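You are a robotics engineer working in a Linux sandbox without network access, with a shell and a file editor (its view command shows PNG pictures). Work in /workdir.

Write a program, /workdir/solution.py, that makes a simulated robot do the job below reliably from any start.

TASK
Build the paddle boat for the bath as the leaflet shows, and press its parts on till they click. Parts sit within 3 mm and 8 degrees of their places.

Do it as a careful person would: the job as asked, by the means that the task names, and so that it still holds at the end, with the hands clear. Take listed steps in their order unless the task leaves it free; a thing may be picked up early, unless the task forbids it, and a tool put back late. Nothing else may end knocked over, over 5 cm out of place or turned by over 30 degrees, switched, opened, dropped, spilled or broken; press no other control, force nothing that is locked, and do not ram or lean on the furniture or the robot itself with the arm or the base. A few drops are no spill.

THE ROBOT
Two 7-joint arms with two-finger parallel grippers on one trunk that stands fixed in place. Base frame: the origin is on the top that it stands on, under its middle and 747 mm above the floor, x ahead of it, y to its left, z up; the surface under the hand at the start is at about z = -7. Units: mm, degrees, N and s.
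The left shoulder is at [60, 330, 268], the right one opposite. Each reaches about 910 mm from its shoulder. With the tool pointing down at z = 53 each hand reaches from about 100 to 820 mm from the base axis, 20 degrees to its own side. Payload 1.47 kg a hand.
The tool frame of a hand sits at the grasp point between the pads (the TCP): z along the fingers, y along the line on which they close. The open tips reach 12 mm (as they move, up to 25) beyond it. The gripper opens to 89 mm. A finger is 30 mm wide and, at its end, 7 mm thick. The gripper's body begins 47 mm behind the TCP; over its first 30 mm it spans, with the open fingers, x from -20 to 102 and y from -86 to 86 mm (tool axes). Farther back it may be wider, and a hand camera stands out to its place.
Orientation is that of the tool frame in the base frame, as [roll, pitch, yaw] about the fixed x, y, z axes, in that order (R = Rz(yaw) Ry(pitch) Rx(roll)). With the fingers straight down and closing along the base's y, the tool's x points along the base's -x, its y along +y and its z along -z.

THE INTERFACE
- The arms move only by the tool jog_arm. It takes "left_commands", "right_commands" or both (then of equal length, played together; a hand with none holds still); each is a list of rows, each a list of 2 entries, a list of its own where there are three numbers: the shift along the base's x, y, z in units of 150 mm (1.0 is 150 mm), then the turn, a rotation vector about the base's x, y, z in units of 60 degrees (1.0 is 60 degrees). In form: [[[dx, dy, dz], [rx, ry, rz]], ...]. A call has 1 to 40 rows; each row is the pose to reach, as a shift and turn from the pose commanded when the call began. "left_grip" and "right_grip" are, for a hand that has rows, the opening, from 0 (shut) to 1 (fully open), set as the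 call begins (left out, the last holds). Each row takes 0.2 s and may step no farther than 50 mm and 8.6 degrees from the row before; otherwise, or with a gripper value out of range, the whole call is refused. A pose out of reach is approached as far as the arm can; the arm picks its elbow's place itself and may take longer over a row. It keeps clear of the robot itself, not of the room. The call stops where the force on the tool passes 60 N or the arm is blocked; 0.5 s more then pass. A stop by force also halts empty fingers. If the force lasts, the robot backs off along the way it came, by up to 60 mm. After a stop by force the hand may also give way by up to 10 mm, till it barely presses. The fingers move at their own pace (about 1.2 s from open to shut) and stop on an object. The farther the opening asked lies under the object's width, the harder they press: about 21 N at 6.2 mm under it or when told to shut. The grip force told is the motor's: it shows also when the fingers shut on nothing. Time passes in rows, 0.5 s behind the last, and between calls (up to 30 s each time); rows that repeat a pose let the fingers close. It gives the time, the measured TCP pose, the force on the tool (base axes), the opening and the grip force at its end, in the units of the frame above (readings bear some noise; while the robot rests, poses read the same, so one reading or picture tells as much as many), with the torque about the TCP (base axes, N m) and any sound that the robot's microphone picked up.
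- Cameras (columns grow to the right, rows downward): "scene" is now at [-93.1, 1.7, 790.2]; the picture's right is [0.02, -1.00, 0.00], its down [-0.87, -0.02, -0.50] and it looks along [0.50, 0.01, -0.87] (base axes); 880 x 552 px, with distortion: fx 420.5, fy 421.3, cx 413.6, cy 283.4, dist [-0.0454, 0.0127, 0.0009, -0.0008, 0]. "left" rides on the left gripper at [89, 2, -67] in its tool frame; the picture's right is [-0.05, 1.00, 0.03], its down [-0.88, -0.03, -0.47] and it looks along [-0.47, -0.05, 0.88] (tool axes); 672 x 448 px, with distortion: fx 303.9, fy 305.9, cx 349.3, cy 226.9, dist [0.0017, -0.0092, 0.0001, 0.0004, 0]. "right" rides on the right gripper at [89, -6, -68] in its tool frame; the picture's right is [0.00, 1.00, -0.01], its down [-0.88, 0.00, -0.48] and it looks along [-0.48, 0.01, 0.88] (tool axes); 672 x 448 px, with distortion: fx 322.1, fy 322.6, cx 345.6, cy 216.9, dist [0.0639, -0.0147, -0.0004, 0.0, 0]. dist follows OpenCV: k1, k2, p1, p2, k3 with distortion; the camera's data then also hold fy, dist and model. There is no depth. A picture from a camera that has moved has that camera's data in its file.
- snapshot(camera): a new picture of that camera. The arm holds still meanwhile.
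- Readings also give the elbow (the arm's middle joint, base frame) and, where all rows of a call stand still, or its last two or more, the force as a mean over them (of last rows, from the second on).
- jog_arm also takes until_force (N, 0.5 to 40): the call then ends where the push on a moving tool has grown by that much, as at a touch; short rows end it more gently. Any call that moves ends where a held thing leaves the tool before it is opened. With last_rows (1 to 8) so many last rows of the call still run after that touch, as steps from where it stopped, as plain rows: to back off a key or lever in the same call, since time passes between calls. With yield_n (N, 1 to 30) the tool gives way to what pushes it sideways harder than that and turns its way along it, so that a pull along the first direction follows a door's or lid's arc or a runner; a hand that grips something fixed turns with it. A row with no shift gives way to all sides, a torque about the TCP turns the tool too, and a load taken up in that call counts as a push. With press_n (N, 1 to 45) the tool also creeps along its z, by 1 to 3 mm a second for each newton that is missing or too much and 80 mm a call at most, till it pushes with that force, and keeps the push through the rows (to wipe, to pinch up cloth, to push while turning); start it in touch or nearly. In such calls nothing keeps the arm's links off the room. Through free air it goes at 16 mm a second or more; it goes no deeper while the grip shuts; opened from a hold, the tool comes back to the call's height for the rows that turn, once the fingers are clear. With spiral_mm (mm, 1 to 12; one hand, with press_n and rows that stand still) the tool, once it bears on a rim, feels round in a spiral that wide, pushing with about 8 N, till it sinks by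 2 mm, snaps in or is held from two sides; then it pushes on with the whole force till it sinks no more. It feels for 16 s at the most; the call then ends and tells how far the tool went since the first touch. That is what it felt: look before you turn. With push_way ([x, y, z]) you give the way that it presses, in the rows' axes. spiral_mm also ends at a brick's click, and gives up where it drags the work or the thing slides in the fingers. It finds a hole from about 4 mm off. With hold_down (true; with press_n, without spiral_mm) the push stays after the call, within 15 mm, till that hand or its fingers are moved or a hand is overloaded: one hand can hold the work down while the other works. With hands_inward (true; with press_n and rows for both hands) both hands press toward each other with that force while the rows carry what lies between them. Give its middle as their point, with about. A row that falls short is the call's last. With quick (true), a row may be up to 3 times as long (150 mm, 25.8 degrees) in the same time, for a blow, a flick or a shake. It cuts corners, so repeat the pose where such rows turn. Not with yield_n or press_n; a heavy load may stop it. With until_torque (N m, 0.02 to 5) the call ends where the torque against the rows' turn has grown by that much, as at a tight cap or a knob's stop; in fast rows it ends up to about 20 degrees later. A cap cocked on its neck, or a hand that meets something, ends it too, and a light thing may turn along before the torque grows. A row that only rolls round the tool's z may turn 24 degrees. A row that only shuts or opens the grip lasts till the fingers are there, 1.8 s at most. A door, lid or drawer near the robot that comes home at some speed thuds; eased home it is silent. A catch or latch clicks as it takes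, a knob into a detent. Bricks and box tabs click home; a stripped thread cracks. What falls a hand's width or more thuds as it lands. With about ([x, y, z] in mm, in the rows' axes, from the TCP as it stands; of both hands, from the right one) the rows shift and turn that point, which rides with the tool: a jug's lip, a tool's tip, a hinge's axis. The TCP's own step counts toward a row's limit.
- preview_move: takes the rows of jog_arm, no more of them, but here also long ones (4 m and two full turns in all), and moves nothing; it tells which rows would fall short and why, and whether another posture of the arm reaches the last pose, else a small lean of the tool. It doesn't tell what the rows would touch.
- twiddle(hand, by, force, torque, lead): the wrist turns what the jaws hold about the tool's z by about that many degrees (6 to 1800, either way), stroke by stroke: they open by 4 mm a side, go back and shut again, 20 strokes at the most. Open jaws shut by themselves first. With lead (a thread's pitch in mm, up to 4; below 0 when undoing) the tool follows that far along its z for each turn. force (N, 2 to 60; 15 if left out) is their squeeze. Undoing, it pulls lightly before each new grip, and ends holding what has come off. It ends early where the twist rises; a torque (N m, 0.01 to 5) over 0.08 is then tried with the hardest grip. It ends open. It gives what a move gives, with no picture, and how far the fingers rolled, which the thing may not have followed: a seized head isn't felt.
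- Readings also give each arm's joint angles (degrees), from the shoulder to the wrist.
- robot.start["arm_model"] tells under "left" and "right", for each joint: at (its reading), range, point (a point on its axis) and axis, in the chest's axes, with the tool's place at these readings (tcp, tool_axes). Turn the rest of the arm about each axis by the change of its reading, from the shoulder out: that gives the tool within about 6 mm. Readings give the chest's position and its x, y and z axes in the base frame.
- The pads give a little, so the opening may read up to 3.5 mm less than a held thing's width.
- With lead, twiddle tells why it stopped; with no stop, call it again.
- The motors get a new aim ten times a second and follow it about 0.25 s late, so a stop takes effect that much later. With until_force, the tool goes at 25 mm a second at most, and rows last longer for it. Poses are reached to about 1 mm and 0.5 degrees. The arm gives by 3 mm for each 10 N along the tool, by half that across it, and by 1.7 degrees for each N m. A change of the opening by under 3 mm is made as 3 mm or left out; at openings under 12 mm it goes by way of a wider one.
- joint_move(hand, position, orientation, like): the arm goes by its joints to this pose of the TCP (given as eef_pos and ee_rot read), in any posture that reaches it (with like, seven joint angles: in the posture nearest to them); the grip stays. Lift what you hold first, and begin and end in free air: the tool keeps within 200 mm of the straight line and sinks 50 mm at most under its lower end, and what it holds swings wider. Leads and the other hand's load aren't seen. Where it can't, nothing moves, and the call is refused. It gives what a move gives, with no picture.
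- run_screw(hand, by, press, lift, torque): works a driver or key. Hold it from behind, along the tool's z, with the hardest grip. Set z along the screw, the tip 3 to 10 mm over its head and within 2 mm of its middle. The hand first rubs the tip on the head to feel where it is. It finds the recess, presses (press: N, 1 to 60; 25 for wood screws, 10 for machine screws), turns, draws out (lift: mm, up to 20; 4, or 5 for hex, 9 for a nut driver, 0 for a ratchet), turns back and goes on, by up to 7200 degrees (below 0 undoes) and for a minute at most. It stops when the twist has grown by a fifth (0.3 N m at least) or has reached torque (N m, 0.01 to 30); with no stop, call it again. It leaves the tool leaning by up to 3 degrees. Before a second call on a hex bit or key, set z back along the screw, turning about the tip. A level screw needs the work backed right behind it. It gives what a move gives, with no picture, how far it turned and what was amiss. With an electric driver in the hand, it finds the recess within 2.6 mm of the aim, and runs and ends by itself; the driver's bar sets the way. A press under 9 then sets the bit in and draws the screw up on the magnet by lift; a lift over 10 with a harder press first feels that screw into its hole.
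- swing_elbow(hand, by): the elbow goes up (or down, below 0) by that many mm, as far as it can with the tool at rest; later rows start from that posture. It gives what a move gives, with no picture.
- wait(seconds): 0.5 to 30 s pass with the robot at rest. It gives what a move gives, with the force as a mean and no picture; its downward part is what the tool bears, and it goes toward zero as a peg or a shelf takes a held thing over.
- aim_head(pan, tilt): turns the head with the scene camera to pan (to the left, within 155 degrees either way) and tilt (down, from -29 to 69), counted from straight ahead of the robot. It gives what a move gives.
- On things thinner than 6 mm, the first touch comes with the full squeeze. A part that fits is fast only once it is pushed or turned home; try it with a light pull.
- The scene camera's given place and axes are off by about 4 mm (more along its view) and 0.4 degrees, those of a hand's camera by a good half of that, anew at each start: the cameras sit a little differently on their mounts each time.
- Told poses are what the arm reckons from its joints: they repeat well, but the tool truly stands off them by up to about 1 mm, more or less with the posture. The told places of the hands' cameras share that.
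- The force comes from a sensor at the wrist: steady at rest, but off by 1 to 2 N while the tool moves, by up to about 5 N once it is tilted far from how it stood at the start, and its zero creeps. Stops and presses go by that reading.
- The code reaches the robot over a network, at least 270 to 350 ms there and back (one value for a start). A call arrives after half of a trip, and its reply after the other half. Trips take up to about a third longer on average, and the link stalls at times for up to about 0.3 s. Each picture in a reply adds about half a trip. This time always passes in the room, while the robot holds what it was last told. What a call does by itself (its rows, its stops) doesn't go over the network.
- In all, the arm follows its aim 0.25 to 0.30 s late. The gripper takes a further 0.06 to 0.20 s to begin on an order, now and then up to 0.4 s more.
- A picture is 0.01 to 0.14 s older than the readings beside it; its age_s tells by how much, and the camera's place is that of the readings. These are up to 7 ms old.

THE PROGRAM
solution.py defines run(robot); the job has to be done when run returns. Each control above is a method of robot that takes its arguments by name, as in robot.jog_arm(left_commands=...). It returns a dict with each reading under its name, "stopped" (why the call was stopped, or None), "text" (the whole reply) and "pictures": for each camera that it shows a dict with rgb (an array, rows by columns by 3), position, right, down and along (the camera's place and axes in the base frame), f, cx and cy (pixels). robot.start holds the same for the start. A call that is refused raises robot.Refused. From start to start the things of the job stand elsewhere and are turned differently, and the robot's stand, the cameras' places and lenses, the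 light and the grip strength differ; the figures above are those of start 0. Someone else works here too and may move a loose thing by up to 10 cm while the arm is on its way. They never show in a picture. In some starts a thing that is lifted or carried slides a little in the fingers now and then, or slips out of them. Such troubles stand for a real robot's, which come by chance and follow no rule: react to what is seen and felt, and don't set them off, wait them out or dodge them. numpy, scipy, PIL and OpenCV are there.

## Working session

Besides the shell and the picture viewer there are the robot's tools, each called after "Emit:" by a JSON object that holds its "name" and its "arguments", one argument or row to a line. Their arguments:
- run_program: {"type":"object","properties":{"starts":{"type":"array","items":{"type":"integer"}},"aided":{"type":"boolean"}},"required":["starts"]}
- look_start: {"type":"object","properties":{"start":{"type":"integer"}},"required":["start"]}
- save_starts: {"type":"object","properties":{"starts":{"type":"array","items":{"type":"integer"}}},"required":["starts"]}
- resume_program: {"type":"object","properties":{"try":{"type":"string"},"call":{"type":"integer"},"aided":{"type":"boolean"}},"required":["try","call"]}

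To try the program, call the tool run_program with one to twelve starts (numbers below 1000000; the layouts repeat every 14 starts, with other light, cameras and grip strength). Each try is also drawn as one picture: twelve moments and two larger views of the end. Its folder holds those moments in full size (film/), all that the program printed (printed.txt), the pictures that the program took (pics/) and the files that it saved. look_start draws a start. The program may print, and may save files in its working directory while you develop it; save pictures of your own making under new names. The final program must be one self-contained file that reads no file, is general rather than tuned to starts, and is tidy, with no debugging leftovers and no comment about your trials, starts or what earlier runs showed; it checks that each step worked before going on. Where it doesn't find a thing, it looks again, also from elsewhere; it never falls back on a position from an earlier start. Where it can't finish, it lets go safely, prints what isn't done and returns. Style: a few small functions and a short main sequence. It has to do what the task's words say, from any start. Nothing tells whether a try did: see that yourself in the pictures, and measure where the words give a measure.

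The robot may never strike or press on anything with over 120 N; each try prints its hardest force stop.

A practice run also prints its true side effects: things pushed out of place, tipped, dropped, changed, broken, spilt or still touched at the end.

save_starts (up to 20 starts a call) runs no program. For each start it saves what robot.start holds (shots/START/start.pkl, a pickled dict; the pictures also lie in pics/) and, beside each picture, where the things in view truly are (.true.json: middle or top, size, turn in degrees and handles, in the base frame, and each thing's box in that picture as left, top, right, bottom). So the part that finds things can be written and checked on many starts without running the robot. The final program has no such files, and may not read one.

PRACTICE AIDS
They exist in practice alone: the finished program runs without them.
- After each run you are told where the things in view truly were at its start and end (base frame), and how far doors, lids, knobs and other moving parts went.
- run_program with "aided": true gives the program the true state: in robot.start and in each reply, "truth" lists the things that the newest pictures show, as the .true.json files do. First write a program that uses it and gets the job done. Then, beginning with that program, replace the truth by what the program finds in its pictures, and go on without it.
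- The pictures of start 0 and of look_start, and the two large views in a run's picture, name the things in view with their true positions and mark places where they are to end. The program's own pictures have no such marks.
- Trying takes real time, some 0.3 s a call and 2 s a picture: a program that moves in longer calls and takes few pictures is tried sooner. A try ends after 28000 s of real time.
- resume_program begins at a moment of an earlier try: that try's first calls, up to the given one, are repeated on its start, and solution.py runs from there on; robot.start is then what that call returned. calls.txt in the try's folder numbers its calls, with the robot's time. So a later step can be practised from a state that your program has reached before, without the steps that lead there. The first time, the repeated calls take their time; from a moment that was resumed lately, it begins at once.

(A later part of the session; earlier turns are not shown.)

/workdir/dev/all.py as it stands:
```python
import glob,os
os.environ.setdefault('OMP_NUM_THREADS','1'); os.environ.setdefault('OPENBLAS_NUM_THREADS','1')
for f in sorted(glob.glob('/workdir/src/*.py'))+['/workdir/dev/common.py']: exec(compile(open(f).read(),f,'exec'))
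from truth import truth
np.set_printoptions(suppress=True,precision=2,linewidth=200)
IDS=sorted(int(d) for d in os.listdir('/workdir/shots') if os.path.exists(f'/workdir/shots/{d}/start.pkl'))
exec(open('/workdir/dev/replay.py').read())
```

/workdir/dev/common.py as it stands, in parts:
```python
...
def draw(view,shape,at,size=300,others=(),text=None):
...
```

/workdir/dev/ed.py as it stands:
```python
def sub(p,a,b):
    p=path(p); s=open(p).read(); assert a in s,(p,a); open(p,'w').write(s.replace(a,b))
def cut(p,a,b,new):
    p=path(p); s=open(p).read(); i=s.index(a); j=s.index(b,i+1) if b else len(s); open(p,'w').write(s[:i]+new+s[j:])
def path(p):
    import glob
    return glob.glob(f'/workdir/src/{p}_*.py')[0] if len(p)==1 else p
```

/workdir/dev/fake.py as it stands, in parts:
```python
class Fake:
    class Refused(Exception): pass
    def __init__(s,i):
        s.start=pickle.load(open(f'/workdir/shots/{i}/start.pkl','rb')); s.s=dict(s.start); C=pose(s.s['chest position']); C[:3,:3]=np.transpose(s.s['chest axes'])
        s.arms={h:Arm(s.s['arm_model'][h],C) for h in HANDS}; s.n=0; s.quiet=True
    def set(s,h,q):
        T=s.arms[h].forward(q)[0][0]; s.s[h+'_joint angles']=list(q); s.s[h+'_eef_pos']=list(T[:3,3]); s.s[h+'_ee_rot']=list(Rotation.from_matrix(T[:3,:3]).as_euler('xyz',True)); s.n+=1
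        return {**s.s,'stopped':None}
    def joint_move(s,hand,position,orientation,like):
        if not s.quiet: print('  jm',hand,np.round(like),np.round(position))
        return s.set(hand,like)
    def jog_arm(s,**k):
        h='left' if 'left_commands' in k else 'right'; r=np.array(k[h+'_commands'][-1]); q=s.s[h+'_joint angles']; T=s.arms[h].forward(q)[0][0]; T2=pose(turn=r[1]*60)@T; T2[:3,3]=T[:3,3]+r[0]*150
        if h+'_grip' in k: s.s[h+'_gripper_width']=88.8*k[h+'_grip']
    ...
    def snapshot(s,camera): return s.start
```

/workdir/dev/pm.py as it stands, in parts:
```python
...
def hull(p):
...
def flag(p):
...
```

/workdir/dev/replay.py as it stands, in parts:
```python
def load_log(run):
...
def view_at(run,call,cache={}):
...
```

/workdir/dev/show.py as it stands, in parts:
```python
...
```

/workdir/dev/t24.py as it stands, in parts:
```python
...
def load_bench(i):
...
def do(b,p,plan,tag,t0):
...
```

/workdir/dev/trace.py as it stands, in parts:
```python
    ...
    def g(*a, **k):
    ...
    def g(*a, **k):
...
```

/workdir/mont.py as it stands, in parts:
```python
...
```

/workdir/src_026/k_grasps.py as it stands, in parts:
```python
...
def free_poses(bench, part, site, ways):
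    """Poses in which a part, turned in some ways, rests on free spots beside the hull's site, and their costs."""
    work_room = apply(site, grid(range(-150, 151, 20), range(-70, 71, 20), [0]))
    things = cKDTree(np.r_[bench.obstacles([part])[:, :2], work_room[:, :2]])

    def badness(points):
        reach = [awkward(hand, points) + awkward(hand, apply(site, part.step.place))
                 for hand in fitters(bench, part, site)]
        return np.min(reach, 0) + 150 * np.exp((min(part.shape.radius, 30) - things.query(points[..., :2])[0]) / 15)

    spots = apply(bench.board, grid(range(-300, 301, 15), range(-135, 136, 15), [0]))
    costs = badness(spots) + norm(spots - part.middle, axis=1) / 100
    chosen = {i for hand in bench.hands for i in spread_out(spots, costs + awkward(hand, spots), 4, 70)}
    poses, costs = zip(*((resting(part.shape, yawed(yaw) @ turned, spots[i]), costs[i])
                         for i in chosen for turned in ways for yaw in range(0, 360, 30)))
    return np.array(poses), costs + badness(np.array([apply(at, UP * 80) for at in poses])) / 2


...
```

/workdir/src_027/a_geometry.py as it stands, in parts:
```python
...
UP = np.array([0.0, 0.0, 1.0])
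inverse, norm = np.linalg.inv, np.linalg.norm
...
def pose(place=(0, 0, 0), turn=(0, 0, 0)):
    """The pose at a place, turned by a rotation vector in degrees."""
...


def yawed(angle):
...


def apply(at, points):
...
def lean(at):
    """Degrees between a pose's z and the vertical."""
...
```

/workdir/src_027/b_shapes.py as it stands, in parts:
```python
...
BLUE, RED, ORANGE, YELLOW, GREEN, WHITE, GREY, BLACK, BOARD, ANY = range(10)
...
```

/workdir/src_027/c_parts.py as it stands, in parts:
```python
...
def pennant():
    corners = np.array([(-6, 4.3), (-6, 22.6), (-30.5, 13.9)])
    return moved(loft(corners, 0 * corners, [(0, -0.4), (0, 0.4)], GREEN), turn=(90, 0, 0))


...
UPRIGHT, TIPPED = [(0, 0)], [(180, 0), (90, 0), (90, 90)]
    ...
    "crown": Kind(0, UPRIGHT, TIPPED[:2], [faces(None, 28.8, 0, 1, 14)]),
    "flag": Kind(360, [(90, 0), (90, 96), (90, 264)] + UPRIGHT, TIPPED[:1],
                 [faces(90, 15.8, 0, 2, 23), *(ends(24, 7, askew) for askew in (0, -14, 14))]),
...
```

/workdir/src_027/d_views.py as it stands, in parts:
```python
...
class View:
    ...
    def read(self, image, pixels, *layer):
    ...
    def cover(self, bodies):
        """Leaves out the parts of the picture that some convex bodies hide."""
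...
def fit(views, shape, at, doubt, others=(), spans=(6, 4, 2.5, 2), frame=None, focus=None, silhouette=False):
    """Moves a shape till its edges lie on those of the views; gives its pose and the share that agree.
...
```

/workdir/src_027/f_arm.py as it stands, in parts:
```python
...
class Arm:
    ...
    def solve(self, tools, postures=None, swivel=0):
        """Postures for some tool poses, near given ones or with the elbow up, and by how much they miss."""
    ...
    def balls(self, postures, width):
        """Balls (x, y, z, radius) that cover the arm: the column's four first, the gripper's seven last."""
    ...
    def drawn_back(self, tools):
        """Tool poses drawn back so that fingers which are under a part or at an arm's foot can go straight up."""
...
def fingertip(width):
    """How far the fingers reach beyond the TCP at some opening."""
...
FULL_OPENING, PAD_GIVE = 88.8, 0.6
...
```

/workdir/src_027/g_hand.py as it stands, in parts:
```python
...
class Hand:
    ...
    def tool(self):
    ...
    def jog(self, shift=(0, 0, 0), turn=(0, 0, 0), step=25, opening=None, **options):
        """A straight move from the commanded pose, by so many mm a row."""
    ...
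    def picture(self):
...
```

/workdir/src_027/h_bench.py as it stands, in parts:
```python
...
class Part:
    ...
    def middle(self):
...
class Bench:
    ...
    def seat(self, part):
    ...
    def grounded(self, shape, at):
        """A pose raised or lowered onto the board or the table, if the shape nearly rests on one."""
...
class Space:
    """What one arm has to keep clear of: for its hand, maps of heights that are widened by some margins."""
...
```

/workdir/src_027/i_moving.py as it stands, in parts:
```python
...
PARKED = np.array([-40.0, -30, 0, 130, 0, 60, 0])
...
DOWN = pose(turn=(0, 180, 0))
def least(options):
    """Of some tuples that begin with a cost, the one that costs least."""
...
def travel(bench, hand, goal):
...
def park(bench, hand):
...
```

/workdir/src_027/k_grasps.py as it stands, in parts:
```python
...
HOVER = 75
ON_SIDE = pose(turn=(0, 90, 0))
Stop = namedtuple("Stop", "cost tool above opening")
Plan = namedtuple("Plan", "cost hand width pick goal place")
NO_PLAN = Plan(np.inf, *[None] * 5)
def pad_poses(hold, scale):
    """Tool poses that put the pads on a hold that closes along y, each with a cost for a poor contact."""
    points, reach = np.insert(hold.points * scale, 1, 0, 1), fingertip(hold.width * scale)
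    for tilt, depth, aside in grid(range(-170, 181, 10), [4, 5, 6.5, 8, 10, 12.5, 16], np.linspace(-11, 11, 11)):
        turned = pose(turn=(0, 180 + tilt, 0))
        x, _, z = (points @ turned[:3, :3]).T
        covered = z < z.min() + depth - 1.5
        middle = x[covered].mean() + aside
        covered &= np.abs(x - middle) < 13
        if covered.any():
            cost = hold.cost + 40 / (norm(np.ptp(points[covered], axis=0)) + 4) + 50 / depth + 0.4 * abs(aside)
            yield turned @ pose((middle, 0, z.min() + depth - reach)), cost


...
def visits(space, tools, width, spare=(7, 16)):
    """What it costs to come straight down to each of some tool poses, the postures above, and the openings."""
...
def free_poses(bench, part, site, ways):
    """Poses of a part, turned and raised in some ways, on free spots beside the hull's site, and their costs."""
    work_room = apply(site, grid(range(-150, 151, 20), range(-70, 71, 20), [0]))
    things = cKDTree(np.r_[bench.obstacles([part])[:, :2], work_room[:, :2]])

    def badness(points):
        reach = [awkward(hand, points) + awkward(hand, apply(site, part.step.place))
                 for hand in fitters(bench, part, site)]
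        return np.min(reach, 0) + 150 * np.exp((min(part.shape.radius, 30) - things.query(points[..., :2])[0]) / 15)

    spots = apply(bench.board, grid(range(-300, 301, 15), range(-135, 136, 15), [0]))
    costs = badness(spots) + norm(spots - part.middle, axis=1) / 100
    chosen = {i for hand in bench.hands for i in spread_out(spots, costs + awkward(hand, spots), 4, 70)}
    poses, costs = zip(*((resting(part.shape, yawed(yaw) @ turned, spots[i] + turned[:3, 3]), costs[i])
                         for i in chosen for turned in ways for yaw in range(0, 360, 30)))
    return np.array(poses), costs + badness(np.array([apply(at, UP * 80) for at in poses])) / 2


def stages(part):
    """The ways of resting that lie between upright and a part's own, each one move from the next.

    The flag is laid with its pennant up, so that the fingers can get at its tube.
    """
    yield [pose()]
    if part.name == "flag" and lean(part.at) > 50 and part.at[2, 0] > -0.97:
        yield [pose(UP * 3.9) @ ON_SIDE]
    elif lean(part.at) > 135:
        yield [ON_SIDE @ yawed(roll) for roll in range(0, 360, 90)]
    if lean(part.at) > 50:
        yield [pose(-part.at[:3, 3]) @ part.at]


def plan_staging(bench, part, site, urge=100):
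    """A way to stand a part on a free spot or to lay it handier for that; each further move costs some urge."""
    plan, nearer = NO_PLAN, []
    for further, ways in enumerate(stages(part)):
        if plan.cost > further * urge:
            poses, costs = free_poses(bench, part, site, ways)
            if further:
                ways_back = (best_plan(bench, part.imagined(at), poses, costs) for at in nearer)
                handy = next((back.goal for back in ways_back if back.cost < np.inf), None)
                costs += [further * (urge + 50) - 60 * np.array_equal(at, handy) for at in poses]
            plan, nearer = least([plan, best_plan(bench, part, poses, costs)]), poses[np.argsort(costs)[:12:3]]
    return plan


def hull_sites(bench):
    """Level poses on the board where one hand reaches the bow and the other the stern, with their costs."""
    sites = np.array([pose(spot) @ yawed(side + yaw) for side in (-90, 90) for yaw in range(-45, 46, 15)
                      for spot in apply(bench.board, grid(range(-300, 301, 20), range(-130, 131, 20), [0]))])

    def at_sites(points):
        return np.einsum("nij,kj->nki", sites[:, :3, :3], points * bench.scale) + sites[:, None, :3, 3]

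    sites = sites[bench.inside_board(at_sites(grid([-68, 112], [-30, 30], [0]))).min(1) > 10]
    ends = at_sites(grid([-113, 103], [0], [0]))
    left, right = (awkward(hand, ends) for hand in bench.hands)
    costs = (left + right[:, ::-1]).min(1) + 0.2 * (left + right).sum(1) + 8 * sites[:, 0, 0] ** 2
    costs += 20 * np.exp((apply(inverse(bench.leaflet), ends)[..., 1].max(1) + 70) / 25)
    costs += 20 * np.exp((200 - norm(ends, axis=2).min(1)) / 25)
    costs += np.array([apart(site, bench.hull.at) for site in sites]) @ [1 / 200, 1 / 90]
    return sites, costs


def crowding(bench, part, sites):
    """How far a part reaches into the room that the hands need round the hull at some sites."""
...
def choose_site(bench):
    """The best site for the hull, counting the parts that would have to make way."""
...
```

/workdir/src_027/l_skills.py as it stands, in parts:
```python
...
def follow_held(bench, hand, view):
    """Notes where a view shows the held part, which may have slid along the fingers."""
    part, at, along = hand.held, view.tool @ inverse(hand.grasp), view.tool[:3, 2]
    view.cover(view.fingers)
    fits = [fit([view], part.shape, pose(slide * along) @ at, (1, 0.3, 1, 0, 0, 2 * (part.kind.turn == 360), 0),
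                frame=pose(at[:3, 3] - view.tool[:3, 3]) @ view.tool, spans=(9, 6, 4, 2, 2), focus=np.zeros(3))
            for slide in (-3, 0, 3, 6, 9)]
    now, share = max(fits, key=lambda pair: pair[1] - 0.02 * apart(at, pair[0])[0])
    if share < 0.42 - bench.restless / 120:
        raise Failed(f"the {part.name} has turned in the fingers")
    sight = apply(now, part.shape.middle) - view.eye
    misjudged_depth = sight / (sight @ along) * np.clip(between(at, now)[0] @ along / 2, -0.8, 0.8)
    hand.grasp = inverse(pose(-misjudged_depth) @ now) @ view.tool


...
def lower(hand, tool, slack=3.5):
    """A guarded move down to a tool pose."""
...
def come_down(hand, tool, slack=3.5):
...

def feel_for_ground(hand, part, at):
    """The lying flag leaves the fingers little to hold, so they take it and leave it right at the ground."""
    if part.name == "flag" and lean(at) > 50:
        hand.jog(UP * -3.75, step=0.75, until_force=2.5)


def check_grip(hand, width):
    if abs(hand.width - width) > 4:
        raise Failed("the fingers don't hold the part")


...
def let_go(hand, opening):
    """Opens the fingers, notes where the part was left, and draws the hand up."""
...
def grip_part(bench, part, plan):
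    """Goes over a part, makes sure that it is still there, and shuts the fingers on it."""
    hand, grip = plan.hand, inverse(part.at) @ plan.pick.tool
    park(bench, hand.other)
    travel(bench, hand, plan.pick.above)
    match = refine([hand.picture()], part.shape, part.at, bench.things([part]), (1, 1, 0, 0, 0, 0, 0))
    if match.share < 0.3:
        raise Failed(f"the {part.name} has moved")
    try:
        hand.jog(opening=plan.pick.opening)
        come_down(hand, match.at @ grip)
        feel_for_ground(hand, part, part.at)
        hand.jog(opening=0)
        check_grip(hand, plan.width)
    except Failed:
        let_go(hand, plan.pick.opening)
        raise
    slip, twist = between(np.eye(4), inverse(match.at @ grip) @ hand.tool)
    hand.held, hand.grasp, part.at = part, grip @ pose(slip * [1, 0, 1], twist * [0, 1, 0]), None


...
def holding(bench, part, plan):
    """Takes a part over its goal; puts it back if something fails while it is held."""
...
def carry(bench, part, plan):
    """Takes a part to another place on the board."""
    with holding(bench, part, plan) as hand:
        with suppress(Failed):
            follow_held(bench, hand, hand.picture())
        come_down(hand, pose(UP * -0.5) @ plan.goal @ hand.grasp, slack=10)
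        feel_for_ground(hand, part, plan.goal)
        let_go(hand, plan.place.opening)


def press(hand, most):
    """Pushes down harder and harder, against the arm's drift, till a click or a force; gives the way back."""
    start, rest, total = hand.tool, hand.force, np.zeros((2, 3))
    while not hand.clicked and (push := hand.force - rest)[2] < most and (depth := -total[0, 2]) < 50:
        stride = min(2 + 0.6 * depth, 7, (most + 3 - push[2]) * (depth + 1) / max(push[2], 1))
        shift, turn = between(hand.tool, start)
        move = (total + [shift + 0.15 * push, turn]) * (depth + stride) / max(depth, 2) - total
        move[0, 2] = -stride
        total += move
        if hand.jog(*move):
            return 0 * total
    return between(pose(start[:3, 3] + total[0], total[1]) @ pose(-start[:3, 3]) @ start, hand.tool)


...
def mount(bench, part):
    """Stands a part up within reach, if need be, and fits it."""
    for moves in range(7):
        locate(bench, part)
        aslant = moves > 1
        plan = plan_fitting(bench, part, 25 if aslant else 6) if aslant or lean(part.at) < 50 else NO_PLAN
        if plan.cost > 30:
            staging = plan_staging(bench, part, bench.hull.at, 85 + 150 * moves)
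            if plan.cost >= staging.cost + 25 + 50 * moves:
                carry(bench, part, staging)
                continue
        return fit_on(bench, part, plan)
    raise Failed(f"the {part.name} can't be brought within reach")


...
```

```bash
cd /workdir; cat > dev/t72.py <<'E'
import re,glob
for f in sorted(glob.glob('runs/0[12]*/trace.txt')):
    for l in open(f):
        m=re.match(r'(\d+)\s+follow_held (\w+) ([\d.]+) .*err \[(.*)\] lean (\d+)/(\d+)',l)
        if m:
            sh=float(m[3]); d=abs(int(m[5])-int(m[6])); e=[float(x) for x in m[4].split()]
            if f>'runs/018' and (sh<0.42 or (d>6 and m[2]!='wheel') or max(map(abs,e))>3): print(f.split('/')[1],m[1],m[2],sh,e,m[5],m[6])
E
python3 dev/t72.py; sed -n '/^128 TAKE/,/^150 /p' runs/027_start40/trace.txt | cut -c1-200 | head -20;  sed -n '/^626 TAKE/,/^640 /p' runs/027_start40/trace.txt | cut -c1-200 | head -5; sed -n '/^332 TAKE/,/^376 /p' runs/027_start48/trace.txt | cut -c1-200 | head -9; sed -n '/^1175 TAKE/,/^1316 /p' runs/027_start48/trace.txt | cut -c1-200 | grep -v "settle flag 0.[2-9]"
```

```text
021_start0 429 vent 0.55 [-0.6, 0.3, -0.4] 0 7
021_start0 449 vent 0.41 [0.8, -1.9, 1.5] 0 8
021_start0 449 vent 0.83 [0.8, -1.9, 1.5] 0 8
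021_start0 494 stack 0.35 [1.6, -0.8, 1.5] 0 3
021_start0 738 mast 0.3 [2.5, 0.8, 0.4] 0 0
021_start19 401 vent 0.61 [0.6, 1.9, 0.7] 0 7
021_start25 451 vent 0.33 [0.9, -0.6, 1.4] 84 83
021_start25 582 wheelhouse 0.26 [0.3, -0.4, 4.5] 0 0
021_start25 582 wheelhouse 0.62 [0.3, -0.4, 4.5] 0 0
021_start25 584 wheelhouse 0.28 [-0.5, -0.1, 0.3] 0 11
021_start25 584 wheelhouse 0.35 [-0.5, -0.1, 0.3] 0 11
021_start27 188 cabin 0.38 [0.7, -0.1, 1.5] 0 0
021_start27 431 vent 0.35 [0.3, -0.1, 1.2] 1 1
022_start25 246 clip 0.76 [-0.1, -0.2, -0.5] 0 179
022_start25 255 clip 0.76 [0.1, -0.5, -0.1] 0 179
022_start25 261 clip 0.77 [0.2, -0.7, -0.9] 0 179
022_start25 267 clip 0.8 [0.5, -1.0, -0.6] 0 179
022_start25 273 clip 0.79 [1.1, -1.1, -1.1] 0 179
022_start25 279 clip 0.8 [0.5, -0.6, -0.8] 0 180
022_start25 285 clip 0.84 [1.3, -0.9, -1.6] 0 180
022_start25 291 clip 0.82 [1.0, -0.9, -0.8] 0 180
022_start25 297 clip 0.83 [0.6, -0.9, -1.4] 0 180
022_start25 303 clip 0.83 [1.1, -1.5, -1.1] 0 180
022_start25 349 clip 0.7 [0.3, -1.4, -1.1] 0 89
022_start25 372 clip 0.83 [-0.3, 0.2, 0.1] 0 90
022_start25 381 clip 0.84 [0.0, 0.7, 0.2] 0 90
022_start25 387 clip 0.68 [-0.6, 0.9, -0.0] 0 90
022_start25 393 clip 0.63 [-0.8, 0.7, -0.9] 0 91
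022_start25 399 clip 0.31 [-1.1, 1.3, -0.8] 0 91
022_start25 440 clip 0.8 [-0.5, 0.1, 0.1] 0 90
022_start25 450 clip 0.77 [-0.6, 0.1, -0.4] 0 90
022_start25 456 clip 0.73 [-0.4, 0.6, -1.1] 0 90
022_start25 462 clip 0.53 [-1.2, 1.2, -1.8] 0 90
022_start25 468 clip 0.68 [-1.0, 1.0, -1.1] 0 90
022_start25 474 clip 0.49 [-0.2, 0.5, -1.3] 0 90
022_start25 480 clip 0.61 [0.2, 0.7, -1.3] 0 90
022_start25 484 clip 0.47 [0.2, 0.9, -1.0] 0 90
022_start25 539 clip 0.85 [0.1, 0.5, 0.4] 0 90
022_start25 550 clip 0.83 [-0.4, 0.0, 0.5] 0 90
022_start25 556 clip 0.59 [-0.7, 0.8, -0.9] 0 90
022_start25 562 clip 0.68 [-0.3, 1.6, -0.1] 0 89
022_start25 568 clip 0.84 [0.1, 1.7, -1.3] 0 89
022_start25 574 clip 0.61 [-0.3, 1.8, -0.9] 1 89
022_start25 580 clip 0.64 [0.5, 1.4, -0.6] 0 90
022_start25 586 clip 0.83 [0.3, 1.6, -1.3] 0 89
022_start25 592 clip 0.76 [-0.3, 1.4, -0.9] 0 90
022_start25 598 clip 0.57 [-0.1, 2.3, -0.7] 0 90
022_start27 350 clip 0.37 [0.6, -0.4, 0.1] 0 0
022_start31 877 flag 0.4 [-1.5, 4.2, 2.1] 90 88
022_start31 898 flag 0.51 [17.7, -2.3, 0.4] 0 178
022_start32 447 vent 0.34 [-0.6, -0.1, 1.2] 0 4
022_start34 281 hull 0.37 [-0.5, 0.2, 4.1] 0 2
023_start16 145 flag 0.22 [3.5, 6.3, 14.1] 90 90
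023_start16 173 flag 0.34 [1.3, -4.3, 15.1] 90 91
023_start22 245 flag 0.1 [5.8, -10.1, 15.1] 90 90
023_start29 172 flag 0.42 [-1.5, -1.9, 16.2] 90 88
023_start29 242 flag 0.41 [5.7, 10.2, 15.6] 90 89
024_start25 376 clip 0.25 [4.4, -6.8, -1.4] 1 36
025_start29 1285 flag 0.43 [-0.0, 5.0, 23.3] 90 90
025_start29 1330 flag 0.49 [-9.1, -17.7, 2.1] 0 7
027_start33 845 flag 0.2 [-16.6, 6.3, -0.7] 0 17
027_start39 625 roof 0.47 [-0.7, -2.3, -0.6] 0 11
027_start39 627 roof 0.42 [0.0, -1.6, -0.9] 0 11
027_start39 833 flag 0.23 [-11.3, 19.6, 2.8] 96 90
027_start40 446 vent 0.33 [-0.4, -0.2, -0.9] 1 0
027_start40 487 vent 0.34 [0.2, 0.3, -0.9] 0 0
027_start40 526 vent 0.34 [-0.3, 0.2, -0.8] 0 0
027_start40 770 wheelhouse 0.39 [0.2, 1.2, 0.3] 0 0
027_start40 1135 flag 0.44 [15.8, -6.9, 2.6] 0 7
027_start43 394 vent 0.39 [-0.9, 1.0, 0.7] 0 0
027_start43 439 vent 0.39 [-0.6, 0.8, 0.4] 0 0
027_start48 737 vent 0.28 [-1.1, 0.1, 0.3] 0 6
027_start48 1297 flag 0.2 [10.5, -6.9, 14.7] 92 90
128 TAKE cabin right cost 5 (0,0) lean 0/0 w 54.5 [406.4 158.6  24.9] L0 -> [565.   51.5  41.3] L0 t 285.0
133    grip_part cabin 0.62 [-0.2 -0.1  0. ] [ 0.  0. -0.] err [ 0.2  0.5 -0.1] lean 0/0
141    follow_held cabin 0.61 [-0.3 -0.3  0.2] [-0. -0. -0.] err [0.1 0.6 0.3] lean 0/0
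141    fit_boat 0.67 [67, 67] [-0.1  0.2  0. ] [ 0.  -0.  -0.3] err [-0.   0.6 -0. ] lean 0/0
142      jog r [  0.2   0.3 -51.6] [ 0.   0.1 -0.3] -> [565.2  51.2 102.4] F [ 0.3 -0.1 -0.3] 54.2  
143    follow_held cabin 0.63 [-0.1 -0.   0.1] [-0. -0.  0.] err [-0.4  0.3 -0.7] lean 0/0
143    fit_boat 0.55 [55, 53] [-0.  -2.9  0. ] [-0.  -0.   0.6] err [-0.  -2.3 -0. ] lean 0/0
143    aim [565.   48.9  80. ] True
145      jog r [  0.   -0.4 -16.2] [-0.  0. -0.] -> [565.6  49.7  85.7] F [ 0.5 -0.6  0.3] 54.2  stopped in row 11 (right hand): the forc
146 SPIRAL [562.6  51.5  85.2] [-0.5 -2.1  8.9] 17.399999999999977  ''
148      jog r [ 4.1 -1.4 10.6] [ 0.1 -0.2 -0.2] -> [565.7  48.7 103. ] F [ 0.3 -0.1 -0.4] 54.2  
149    follow_held cabin 0.62 [-0.1 -0.   0.1] [ 0. -0. -0.] err [-0.1  0.4 -0. ] lean 0/0
149    fit_boat 0.37 [37, 37] [0. 0. 0.] [0. 0. 0.] err [ 2.  -5.3 -0. ] lean 0/0
149    aim [565.  49.  80.] False
149 FAILED the boat has moved ['mount', 'fit_on', 'slide_on']
162    fit_boat 0.66 [66, 66] [-2.1  5.5  0. ] [ 0.   0.  -0.3] err [-0.   0.1 -0. ] lean 0/0
162 CHECKPOINT cabin
173 TAKE cabin right cost 5 (0,0) lean 0/0 w 54.5 [406.  158.2  24.9] L0 -> [563.   54.2  41.3] L0 t 395.1
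175    grip_part cabin 0.62 [ 0.3 -0.3  0. ] [ 0.  0. -0.] err [ 0.3 -0.1 -0.1] lean 0/0
183    follow_held cabin 0.59 [-0.3 -0.3  0.3] [ 0.  -0.   0.2] err [ 0.3  0.5 -0.5] lean 0/0
626 TAKE stack left cost 85 (52,5) lean 25/70 w 24.7 [100.  -55.1   9.9] L91 -> [226.5 -67.2   4.3] L0 t 1383.6
631    grip_part stack 0.81 [0.3 0.1 0. ] [0. 0. 0.] err [ 0.2 -0.  -0.1] lean 91/90
633 FAILED something is in the way ['grip_part', 'come_down', 'lower']
641    fit_boat 0.72 [72, 72] [-0.4 -0.1  0. ] [0. 0. 0.] err [ 0.8  0.4 -0. ] lean 0/0
641 CHECKPOINT stack
332 TAKE cabin left cost 5 (0,1) lean 0/0 w 52.1 [ 399.9 -283.1   16.4] L0 -> [312.6 -82.4  39.2] L0 t 782.6
337    grip_part cabin 0.61 [0.2 0.7 0. ] [0. 0. 0.] err [ 0.1 -0.4  0.4] lean 0/0
339      jog l [  0.1   0.5 -74.7] [ 0.1  0.1 -0.1] -> [ 400.2 -283.5   46.6] F [0.4 0.1 2.7] 68.0  stopped in row 15 (left hand): the force
339 FAILED something is in the way ['grip_part', 'come_down', 'lower']
347    fit_boat 0.73 [73, 73] [0.1 0.1 0. ] [0.  0.  0.1] err [-0.3 -0.4  0.4] lean 0/0
347 CHECKPOINT cabin
360    settle cabin 0.00 [1.4 1.1 1.4] [ 1.2 -4.2  3.1] err [66.9  9.5  1.8] lean 4/0
360    settle cabin 0.02 [0.  0.1 0.9] [0.  0.  0.9] err [ 33.4 -13.3   0.8] lean 0/0
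376    settle cabin 0.17 [ 1.7  1.3 -1.2] [ 3.2 -2.5 -1.4] err [-4.2 -2.9  0.7] lean 20/0
1175 TAKE flag left cost 276 (7,3) lean 70/20 w 23.6 [ 623.8 -238.8   11.6] L90 -> [ 554.1 -231.    15.4] L90 t 2661.4
1179    grip_part flag 0.79 [0.3 2.6 0. ] [-0.  0. -0.] err [0.1 0.8 0.6] lean 90/90
1189    follow_held flag 0.88 [-2.1  0.3  2.4] [ 0.  -0.   0.6] err [ 1.7 -0.  -1.2] lean 90/90
1200    settle flag 0.00 [-3.2  0.8 -0.6] [ 0.5  1.7 -0. ] err [30.1  0.8 14.2] lean 89/90
1200 TAKE flag right cost 98 (63,10) lean 41/50 w 15.5 [ 533.4 -219.    22.6] L90 -> [319.7   2.7 107.4] L0 t 2717.7
1204    grip_part flag 0.21 [-0.3 -0.8  0. ] [ 0. -0. -0.] err [12.1 -0.8 14.6] lean 90/90
1204 FAILED the flag has moved ['__enter__', 'holding', 'grip_part']
1209    fit_boat 0.63 [63, 63] [-0.4 -0.6  0. ] [0.  0.  0.1] err [-0.  -0.5  0.4] lean 0/0
1209 CHECKPOINT flag
1220 TAKE flag right cost 221 (1,1) lean 3/3 w 23.6 [ 520.8 -220.     9.7] L92 -> [ 597.  -229.8   12.4] L92 t 2774.6
1222    grip_part flag 0.64 [0.7 0.3 0. ] [0. 0. 0.] err [ 0.5 -0.7  1.7] lean 92/90
1231    follow_held flag 0.87 [-0.1 -0.   0.8] [ 0.  -0.  -0.4] err [-0.6 -0.1  0.5] lean 92/92
1234      jog r [-0.  -0.  -3.8] [0 0 0] -> [ 585.9 -236.5   32. ] F [ 0.5  1.6 -0.3] 23.6  stopped in row 4 (right hand): the force
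1249 TAKE flag right cost 310 (16,13) lean 73/30 w 23.6 [ 591.8 -245.4    9.2] L90 -> [ 542.1 -196.2   15.4] L90 t 2849.4
1252    grip_part flag 0.77 [-0.2 -0.5  0. ] [ 0. -0.  0.] err [-0.4 -1.9  1.2] lean 90/90
1260 FAILED it found no way there; nothing moved ['holding', 'travel', 'swing', 'call']
1267    follow_held flag 0.63 [-0.4 -0.1  0.1] [-0.  -0.   0.8] err [ 1.6 -1.8  0.8] lean 90/90
1270      jog r [-0.  -0.  -3.8] [0 0 0] -> [ 563.5 -195.3   32. ] F [-0.3  1.8 -0.5] 23.6  stopped in row 5 (right hand): the force
1285    settle flag 0.00 [-0.4  0.9  0.5] [ 0.2 -0.2  3.6] err [ 28.6 -17.   14.9] lean 90/90
1285 TAKE flag right cost 450 (1,1) lean 2/2 w 23.6 [ 529.  -175.6   22.8] L92 -> [ 526.  -191.6   12.3] L92 t 2925.1
1288    grip_part flag 0.42 [-0.8  0.3  0. ] [0. 0. 0.] err [10.2 -7.4 14.8] lean 92/90
1297 FAILED the flag has turned in the fingers ['mount', 'carry', 'follow_held', 'follow_held']
1297    follow_held flag 0.20 [0. 0. 0.] [0. 0. 0.] err [10.5 -6.9 14.7] lean 92/90
1300      jog r [-0.  -0.  -3.8] [0 0 0] -> [ 532.2 -181.    32.5] F [-0.1  1.5 -0.4] 23.6  stopped in row 2 (right hand): the force
1315 TAKE flag right cost 122 (10,53) lean 19/76 w 26.0 [ 523.  -176.5    9.4] L91 -> [319.1   2.1 107.4] L0 t 3004.2
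1318    grip_part flag 0.77 [-0.6  0.2  0. ] [0. 0. 0.] err [-0.6 -1.3  1.4] lean 91/90
1327    width 24.5
1328    follow_held flag 0.74 [0.6 0.5 0.2] [0.  0.  0.3] err [ 2.8 -2.5 -0. ] lean 0/4
1328    fit_boat 0.65 [65, 65] [ 0.9 -0.8  0. ] [0.  0.  0.2] err [ 0.9 -1.2  0.4] lean 0/0
1329      jog r [-17.6  -0.9 -59. ] [0.2 0.1 0. ] -> [344.   11.1 145.8] F [ 0.3  1.7 -1.9] 24.5  
1330    follow_held flag 0.79 [-0.1  0.2  0. ] [-0.   0.  -0.6] err [ 2.7 -2.2 -0.4] lean 0/4
1330    fit_boat 0.61 [58, 61] [-0.1  0.2  0. ] [0.  0.  0.1] err [ 0.8 -1.   0.4] lean 0/0
1330    aim [344.   11.1 124.4] True
1332      jog r [  0.1   0.2 -13.4] [ 0.1 -0.  -0. ] -> [344.3  11.  129.8] F [ 0.2  1.6 -1.7] 24.5  stopped in row 8 (right hand): the force
1333 SPIRAL [345.6   9.  125.5] [1.7 2.7 6.4] 17.399999999999636  ''
1334    follow_held flag 0.83 [0.3 0.2 0.4] [-0.   0.   0.4] err [ 2.  -2.4 -0.1] lean 1/1
1334    fit_boat 0.58 [58, 58] [-2.6 -1.9  0. ] [ 0.   0.  -1.3] err [ 1.2 -0.9  1.4] lean 0/0
1334    astray [-1.3 -0.2 -1.1] True
1335      jog r [ 0.  0. -2.] [0. 0. 0.] -> [345.5   9.2 125.4] F [1.8 2.1 9.1] 24.5  
1336      jog r [ 0.3 -0.8 -3.2] [-0.3 -0.8 -1.3] -> [345.7   9.  125.3] F [ 0.3  1.6 18.6] 24.5  
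1342    fit_boat 0.70 [69, 70] [-0.9  0.2  0. ] [ 0.  0. -0.] err [ 1.3 -0.7  0.4] lean 0/0
1342    HOME
1347      jog r [-0. -0. -8.] [0 0 0] -> [318.9  -0.1 156.7] F [ 0.2  2.2 -0.3] 0.0  stopped in row 5 (right hand): the force
1348      jog r [ 0.  0. -2.] [0. 0. 0.] -> [319.    0.1 156.5] F [-0.5  1.6  2.8] 0.0  
1349      jog r [-0.5 -0.8 -3.2] [-0.3  0.1 -0. ] -> [318.9  -0.1 156.4] F [0.  2.2 7.2] 0.0  
1350      jog r [-0.6 -0.7 -5.1] [-1.1  0.6 -0. ] -> [319.1   0.5 155.1] F [-1.5  1.9 13.6] 0.0 snap 
```

```bash
cd /workdir; cat dev/common.py | head -50; python3 dev/show.py 027_start48 1179 1200 flag q | cut -c1-170
```

```text
import sys,glob,pickle,types,time
sys.path.insert(0,'/workdir')
from mont import mont
NAMES={'boat hull':'hull','ballast block':'ballast','paddle wheel':'wheel','life ring':'ring','boat cabin':'cabin','axle clip':'clip','deck vent':'vent','wheelhouse':'wheelhouse','smokestack':'stack','wheelhouse roof':'roof','smokestack crown':'crown','duck captain':'duck','boat mast':'mast','boat flag':'flag'}
def draw(view,shape,at,size=300,others=(),text=None):
    pts,n,w=outline(view,shape,at,others); px=view.project(apply(at,pts))[0]
    if len(px)<3: return np.zeros((size,size,3),np.uint8)
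    c=(px.min(0)+px.max(0))/2; r=(px.max(0)-px.min(0)).max()*0.6+4; k=size/2/r
    M=np.array([[k,0,size/2-k*c[0]],[0,k,size/2-k*c[1]]])
    im=cv2.warpAffine(view.rgb[...,::-1].copy(),M,(size,size),flags=cv2.INTER_CUBIC)
    for p in px*k+M[:,2]: cv2.circle(im,(int(round(p[0])),int(round(p[1]))),1 if size>250 else 0,(255,0,255),-1)
    if text: cv2.putText(im,text,(2,12),0,0.4,(0,0,0),3); cv2.putText(im,text,(2,12),0,0.4,(255,255,255),1)
    return im
def truth_error(part,T):
    ts=[t for t in T if NAMES.get(t['name'])==part.name]
    if not ts or part.at is None: return None,None
    mid=part.shape.middle.copy()
    if part.name=='duck': mid[0]=0
    c=apply(part.at,mid); t=min(ts,key=lambda t:norm(c-t['centre']))
    return c-t['centre'],t
def survey_offline(run):
    b,V=load_views(run); n=8 if run<'011' else 10
    learn_cameras(b,V[:n]); find_board(b,V[:n]); find_leaflet(b,V[:n])
    for v in V[n:]: v.hand.develop(v)
    measure_hull(b,V[n+8:n+11])
    return b,V[:n+11]
1179 snap left [('boat flag', [624.0, -237.0, 11.0], -92.0, 90)]
1180 jog l t2682 [0. 0. 0.] -> [ 624.7 -228.1  105.9] w 39.2 F [-0.2  0.1  2. ] [  30   62    7   62   84   51 -118]   
1181 jog l t2686 [ -0.1   2.1 -74.7] -> [ 624.9 -226.2   31.5] w 39.2 F [-0.2  0.1  2. ] [  30   72    8   56   84   50 -123]   
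1182 jog l t2687 [-0.3  0.2 -0.3] -> [ 624.9 -226.1   31.4] w 39.2 F [-0.3  0.3  1.9] [  30   72    8   56   85   50 -123]   
1183 jog l t2689 [-0.  -0.  -3.8] -> [ 624.6 -225.9   27. ] w 39.2 F [-0.2  0.   1.9] [  30   73    8   56   84   50 -123]   
1184 jog l t2690 [0. 0. 0.] -> [ 624.7 -225.9   27.2] w 23.6 F [-0.1 -0.2  2.2] [  30   73    8   56   85   50 -123]   
1185 jog l t2692 [0. 0. 0.] -> [ 624.7 -225.9   27.2] w 23.6 F [-0.1  0.   2.4] [  29   73    8   56   85   50 -123]   
1186 jog l t2693 [ 0.  0. 75.] -> [ 624.2 -225.5  101.9] w 23.6 F [-0.1  0.1  2. ] [  29   63    8   63   83   50 -119]   
1187 joi l t2696 [ 526.5 -232.2  104.8] -> [ 526.8 -232.1  105.3] w 23.6 F [-0.9  0.2  1.4] [  40   53    6   64   28   54 -115]   
1188 joi l t2698 [ 534.6 -219.2  111.9] -> [ 535.  -218.5  112.1] w 23.6 F [-0.9  0.8  0.6] [  53   50    1   66  -21   53 -116]   
1189 snap left [('boat flag', [552.0, -218.0, 101.0], -135.0, 90)]
1190 jog l t2702 [  0.6  -1.1 -74.1] -> [ 535.4 -219.9   37.5] w 23.6 F [-1.   0.8  0.9] [  53   57    0   67  -22   46 -112]   
1191 jog l t2704 [0.3 0.3 0.4] -> [ 535.7 -219.5   37.8] w 23.6 F [-1.   0.6  0.8] [  53   57    0   67  -23   46 -112]   
1192 jog l t2705 [-0.  -0.  -3.8] -> [ 535.5 -219.5   34.4] w 23.6 F [-0.9  0.9  0.7] [  53   57    0   67  -23   46 -112]   
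1193 jog l t2707 [0. 0. 0.] -> [ 535.5 -219.4   34.4] w 40.0 F [-0.9  0.7  0.7] [  53   57    0   67  -23   46 -112]   
1194 jog l t2708 [0. 0. 0.] -> [ 535.5 -219.4   34.5] w 40.0 F [-1.   0.8  0.6] [  53   57    0   67  -23   46 -112]   
1195 jog l t2710 [ 0.  0. 75.] -> [ 535.7 -219.8  109.6] w 40.0 F [-0.9  0.8  1. ] [  52   51    1   66  -22   53 -114]   
1196 jog l t2712 [0. 0. 0.] -> [ 535.7 -219.8  109.4] w 88.7 F [-0.9  0.6  0.8] [  52   51    1   66  -22   53 -114]   
1197 joi l t2714 [ 560.  -183.4  118.2] -> [ 560.1 -182.9  118.4] w 88.7 F [-1.   0.2  1.4] [ 38  46   3  74  30  50 -78]   
1198 snap left [('boat flag', [521.0, -219.0, 8.0], -1.0, 90)]
1199 joi l t2718 [ 525.5 -208.2  120.2] -> [ 525.3 -208.   120.6] w 88.7 F [-0.9  0.7  0.8] [  48   49    3   66   -9   57 -145]   
1200 snap left [('boat flag', [521.0, -219.0, 8.0], -1.0, 90)]
```

```bash
cd /workdir; cat > dev/t73.py <<'E'
exec(open('dev/all.py').read())
import re
ims=[]
for run in sys.argv[1:]:
    L=open(f'runs/{run}/trace.txt').read().split('\n'); start,log=load_log(run)
    for k,l in enumerate(L):
        m=re.match(r'(\d+) TAKE flag (\w+) .*lean (\d+)/(\d+) w ([\d.]+) .*L(\d+) t',l)
        if not m or float(m[5])<20 or int(m[3])+int(m[4])<80 or int(m[6])<50: continue
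        f=next((x for x in L[k+1:k+8] if 'follow_held flag' in x and 'FAILED' not in x),None)
        if not f: continue
        call=int(f.split()[0]); b,v=view_at(run,call); p=b.parts[-1]; v.cover(v.fingers); T=[t for t in v.truth if 'flag' in t['name']]
        if not T: continue
        y=v.tool[:3,1]; res=[]
        for s in (1,-1):
            at=yawed(np.degrees(np.arctan2(s*y[1],s*y[0])))@ON_SIDE; at=pose(T[0]['centre']-apply(at,p.shape.middle))@at
            for r0 in (-12,0,12):
                now,sh=fit([v],p.shape,at@pose(p.shape.middle)@yawed(r0)@pose(-p.shape.middle),(1,.5,1,0,10,2,0),frame=pose(apply(at,UP*12)-v.tool[:3,3])@v.tool,spans=(9,6,4,2,2)); res.append((sh,now))
        sh,now=max(res,key=lambda r:r[0])
        later=next(t for n,a,r in log[call:] if n=='snapshot' for t in r.get('truth',[]) if 'flag' in t['name'])
        txt=f"{run[-2:]} {call} {m[3]}/{m[4]} sh{sh:.2f} roll {np.degrees(np.arcsin(now[2,1])):.0f} then h{later['centre'][2]-b.board[2,3]:.0f}"
        print(txt, (later['centre']-np.array(T[0]['centre']))[:2], -now[:2,0]); ims.append(draw(v,p.shape,now,300,text=txt))
while len(ims)%4: ims.append(0*ims[0])
cv2.imwrite('v/a.png',np.vstack([np.hstack(ims[i:i+4]) for i in range(0,len(ims),4)]))
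E
python3 dev/t73.py 027_start48 027_start33 027_start38 027_start39 027_start40 027_start43 022_start22 022_start27 022_start31
```

```text
48 1189 70/20 sh0.90 roll -3 then h4 [-31.  -1.] [-0.05 -0.  ]
48 1267 73/30 sh0.80 roll 5 then h4 [-31.  17.] [ 0.07 -0.05]
33 823 28/60 sh0.85 roll 3 then h4 [-15.  26.] [ 0.01 -0.05]
38 129 19/70 sh0.80 roll -2 then h5 [33. -1.] [-0.03 -0.03]
39 810 29/60 sh0.73 roll -2 then h5 [-34.   0.] [-0.03  0.02]
40 1111 16/70 sh0.76 roll 1 then h6 [  1. -28.] [0.02 0.02]
43 854 17/70 sh0.77 roll 1 then h19 [ 0. -3.] [-0.03 -0.02]
22 814 27/70 sh0.79 roll 5 then h20 [ 0. -3.] [-0.01  0.08]
27 939 19/70 sh0.76 roll -0 then h19 [ 1. -1.] [0.01 0.01]
31 832 18/70 sh0.72 roll 1 then h4 [-17.  28.] [ 0.   -0.02]
31 877 14/70 sh0.77 roll -16 then h4 [  8. -19.] [ 0.14 -0.24]
```

View /workdir/v/a.png

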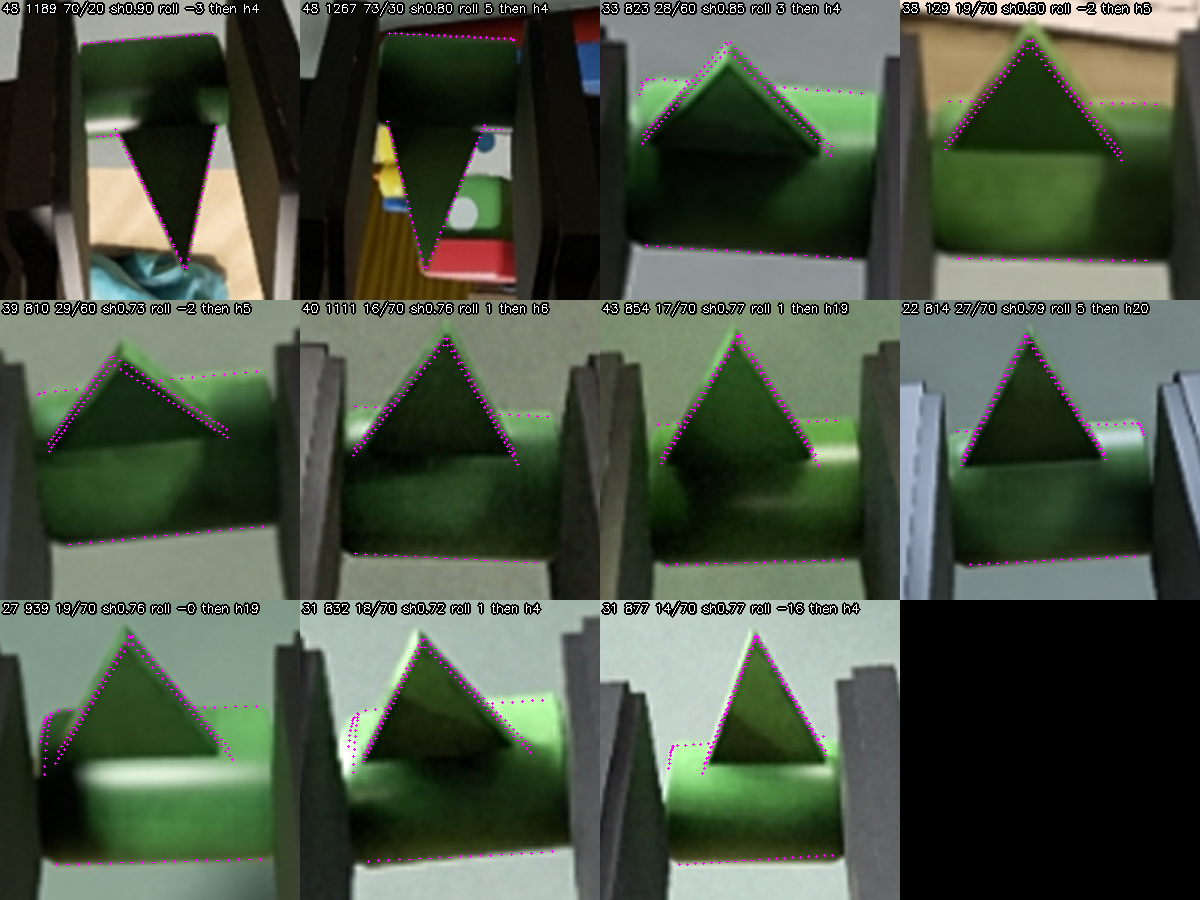

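```bash
cd /workdir; cat > /tmp/e.py <<'E'
exec(open('dev/ed.py').read())
sub('k','spots[i] + turned[:3, 3])','spots[i])')
sub('k','"""Poses of a part, turned and raised in some ways, on free spots beside the hull\'s site, and their costs."""','"""Poses in which a part, turned in some ways, rests on free spots beside the hull\'s site, and their costs."""')
cut('k','def stages','def plan_staging','')
sub('k','''    plan, nearer = NO_PLAN, []
    for further, ways in enumerate(stages(part)):
''','''    sides = [ON_SIDE @ yawed(roll) for roll in range(0, 360, 90)]
    stages = [[pose()]] + [sides] * bool(lean(part.at) > 135) + [[part.at]] * bool(lean(part.at) > 50)
    plan, nearer = NO_PLAN, []
    for further, ways in enumerate(stages):
''')
sub('k','np.linspace(-11, 11, 11)','[-11, -8, -4, 0, 4, 8, 11]')
sub('k','''def hull_sites''','''def plan_handover(bench, giver, flag):
    """A plan that holds the lying flag by its ends, upright over a free spot, and one that sets it down by its pennant."""
    standing, costs = (np.r_[each, each] for each in free_poses(bench, flag, bench.hull.at, [pose()]))
    length = 24 * bench.scale
    by_ends = pose(UP * length / 2, (np.copysign(90, flag.at[2, 1]), 0, 0)) @ pose((10, 0, 3 - fingertip(length)))
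    by_ends = np.repeat([by_ends, by_ends @ yawed(180)], len(standing) // 2, 0)
    by_pennant = pose((-27.5, 0, 5 + fingertip(0))) @ DOWN
    shown = pose(UP * 140) @ standing @ by_ends
    offered = pose(UP * HOVER) @ giver.arm.drawn_back(shown) @ inverse(by_ends)
    own, other = (Space(bench, hand, PARKED, [flag]) for hand in (giver, giver.other))
    stops = [visits(own, flag.at @ by_ends, length), visits(own, shown, length),
             *(visits(other, at @ by_pennant, 0, (20, 20)) for at in (offered, standing))]
    costs += sum(stop.cost for stop in stops)
    i = costs.argmin()
    pick, show, take, place = (Stop(*(v[i] for v in stop)) for stop in stops)
    return costs[i], Plan(costs[i], giver, length, pick, offered[i], show), Plan(0, giver.other, 0, take, standing[i], place)


def hull_sites''')
cut('l','def feel_for_ground','def check_grip','')
sub('l','''        feel_for_ground(hand, part, part.at)
''','')
sub('l','''        feel_for_ground(hand, part, plan.goal)
''','')
sub('l','''def press(hand''','''def hand_over(bench, flag):
    """Stands the flag up with both hands, as its pennant is in the way of one; tells whether they could reach."""
    cost, giving, taking = least(plan_handover(bench, hand, flag) for hand in bench.hands)
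    if cost > 200:
        return False
    taker = taking.hand
    with holding(bench, flag, giving) as giver:
        follow_held(bench, giver, giver.picture())
        travel(bench, taker, taking.pick.above)
        taker.jog(opening=taking.pick.opening)
        try:
            lower(taker, giver.tool @ inverse(giving.goal @ giver.grasp) @ taking.pick.tool)
            taker.jog(opening=0)
            giver.jog(opening=giving.pick.opening)
            giver.held, flag.at = None, taking.goal
            giver.jog(giver.tool[:3, 2] * -HOVER)
            giver.jog(opening=FULL_OPENING)
            park(bench, giver)
            travel(bench, taker, taking.place.above)
            come_down(taker, pose(UP * -0.5) @ taking.place.tool, slack=10)
        finally:
            let_go(taker, taking.place.opening)
    return True


def press(hand''')
sub('l','''        aslant = moves > 1
''','''        if part.name == "flag" and abs(part.at[2, 1]) > 0.8 and hand_over(bench, part):
            continue
        aslant = moves > 1
''')
sub('c','''[(90, 0), (90, 96), (90, 264)] + UPRIGHT, TIPPED[:1],''','''[(90, 97), (90, 263)] + UPRIGHT, TIPPED[:1],''')
sub('c','[(0, -0.4), (0, 0.4)], GREEN','[(0, -0.8), (0, 0.8)], GREEN')
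sub('l','share < 0.42 - bench.restless / 120','share < 0.27 - bench.restless / 200')
E
python3 /tmp/e.py; cat > dev/t74.py <<'E'
__name__='x'; exec(open('dev/t24.py').read())
for i in map(int,sys.argv[1:]):
    b=load_bench(i); site=choose_site(b); b.hull.at=site; out=[f'== {i}']
    for p in b.parts[1:-1]: p.at=b.seat(p); p.mounted=True
    p=b.parts[-1]; p.at=b.grounded(p.shape,p.at); out.append(str(p.middle.round())+f' crowd {crowding(b,p,site):.0f}')
    for k in range(3):
        t0=time.time(); c,g,t=least(plan_handover(b,h,p) for h in b.hands)
        out.append(f'{g.hand.name} {c:.0f} ({g.pick.cost:.0f},{g.place.cost:.0f},{t.pick.cost:.0f},{t.place.cost:.0f}) {time.time()-t0:.0f}s')
        if c<200:
            sp=Space(b,t.hand,g.place.above); q=t.hand.arm.solve(t.pick.tool[None],t.pick.above)[0]
            A=g.hand.arm.balls(g.place.above,24)[0]; B=t.hand.arm.balls(q,20)[0]; D=cdist(A[:,:3],B[:,:3])-A[:,3:]-B[:,3]; D[-7:,-7:]=999
            out.append(f'{t.goal[:2,3].round()} dir {g.place.tool[:2,2].round(1)} {g.place.above.round()} {t.pick.above.round()} gap {D.min():.0f}'); break
        out.append(do(b,p,plan_staging(b,p,site,85),'~',t0))
    print('; '.join(out),flush=True)
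E
(timeout 560 python3 dev/t74.py 0 1 3 4 5 6 > /tmp/a.txt 2>&1 &) ; timeout 560 python3 dev/t74.py 7 10 11 12 13; sleep 25; cat /tmp/a.txt
```

```text
== 7; [428. 258.  11.] crowd -17; left 19 (5,2,0,2) 1s; [473.  91.] dir [0. 1.] [ 57.  63.  -1.  53. -57. 139.  40.] [43. 26. -0. 66. -0. 87. 43.] gap 60
== 10; [414. 181.  13.] crowd 57; left 15 (6,3,0,2) 1s; [492.  25.] dir [0.5 0.9] [  66.   47.   -1.   81.  -66.  117. -137.] [36. 16. -0. 82.  0. 83. 66.] gap 62
== 11; [384. 333.  15.] crowd -9; left 15 (5,2,0,2) 1s; [459. 107.] dir [0. 1.] [ 57.  56.  -1.  63. -53. 136.  45.] [45. 27.  0. 65.  0. 88. 45.] gap 41
== 12; [460. 208.  13.] crowd -6; left 8 (3,1,0,2) 1s; [358. 132.] dir [-0.5  0.9] [ 49.  57.  -0.  59. -24. 152.  68.] [54. 19. -0. 77. -0. 84. 24.] gap -37
== 13; [418. 353.   8.] crowd -68; left 13 (3,2,0,2) 1s; [449.  83.] dir [0. 1.] [ 59.  61.  -1.  56. -53. 140.  44.] [44. 20.  0. 76.  0. 84. 44.] gap 54
== 0; [614. 136.   9.] crowd -36; left 9 (2,0,0,2) 1s; [260.  81.] dir [-0.5  0.9] [ 57.  53.  -0.  67.  -6. 150.  85.] [ 61.  -1.   0. 104.   0.  78.  31.] gap -70
== 1; [440. -55.  15.] crowd -42; right 7 (2,2,0,2) 1s; [480. -43.] dir [-0.9  0.5] [  7.  66.   1.  46.  63. 137. -34.] [39. 20. -0. 75.  0. 85. 99.] gap 61
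== 3; [435. 204.  10.] crowd 37; left inf (inf,1,inf,inf) 1s; flag ~ NONE; left inf (inf,1,inf,inf) 1s; flag ~ NONE; left inf (inf,1,inf,inf) 1s; flag ~ NONE
```

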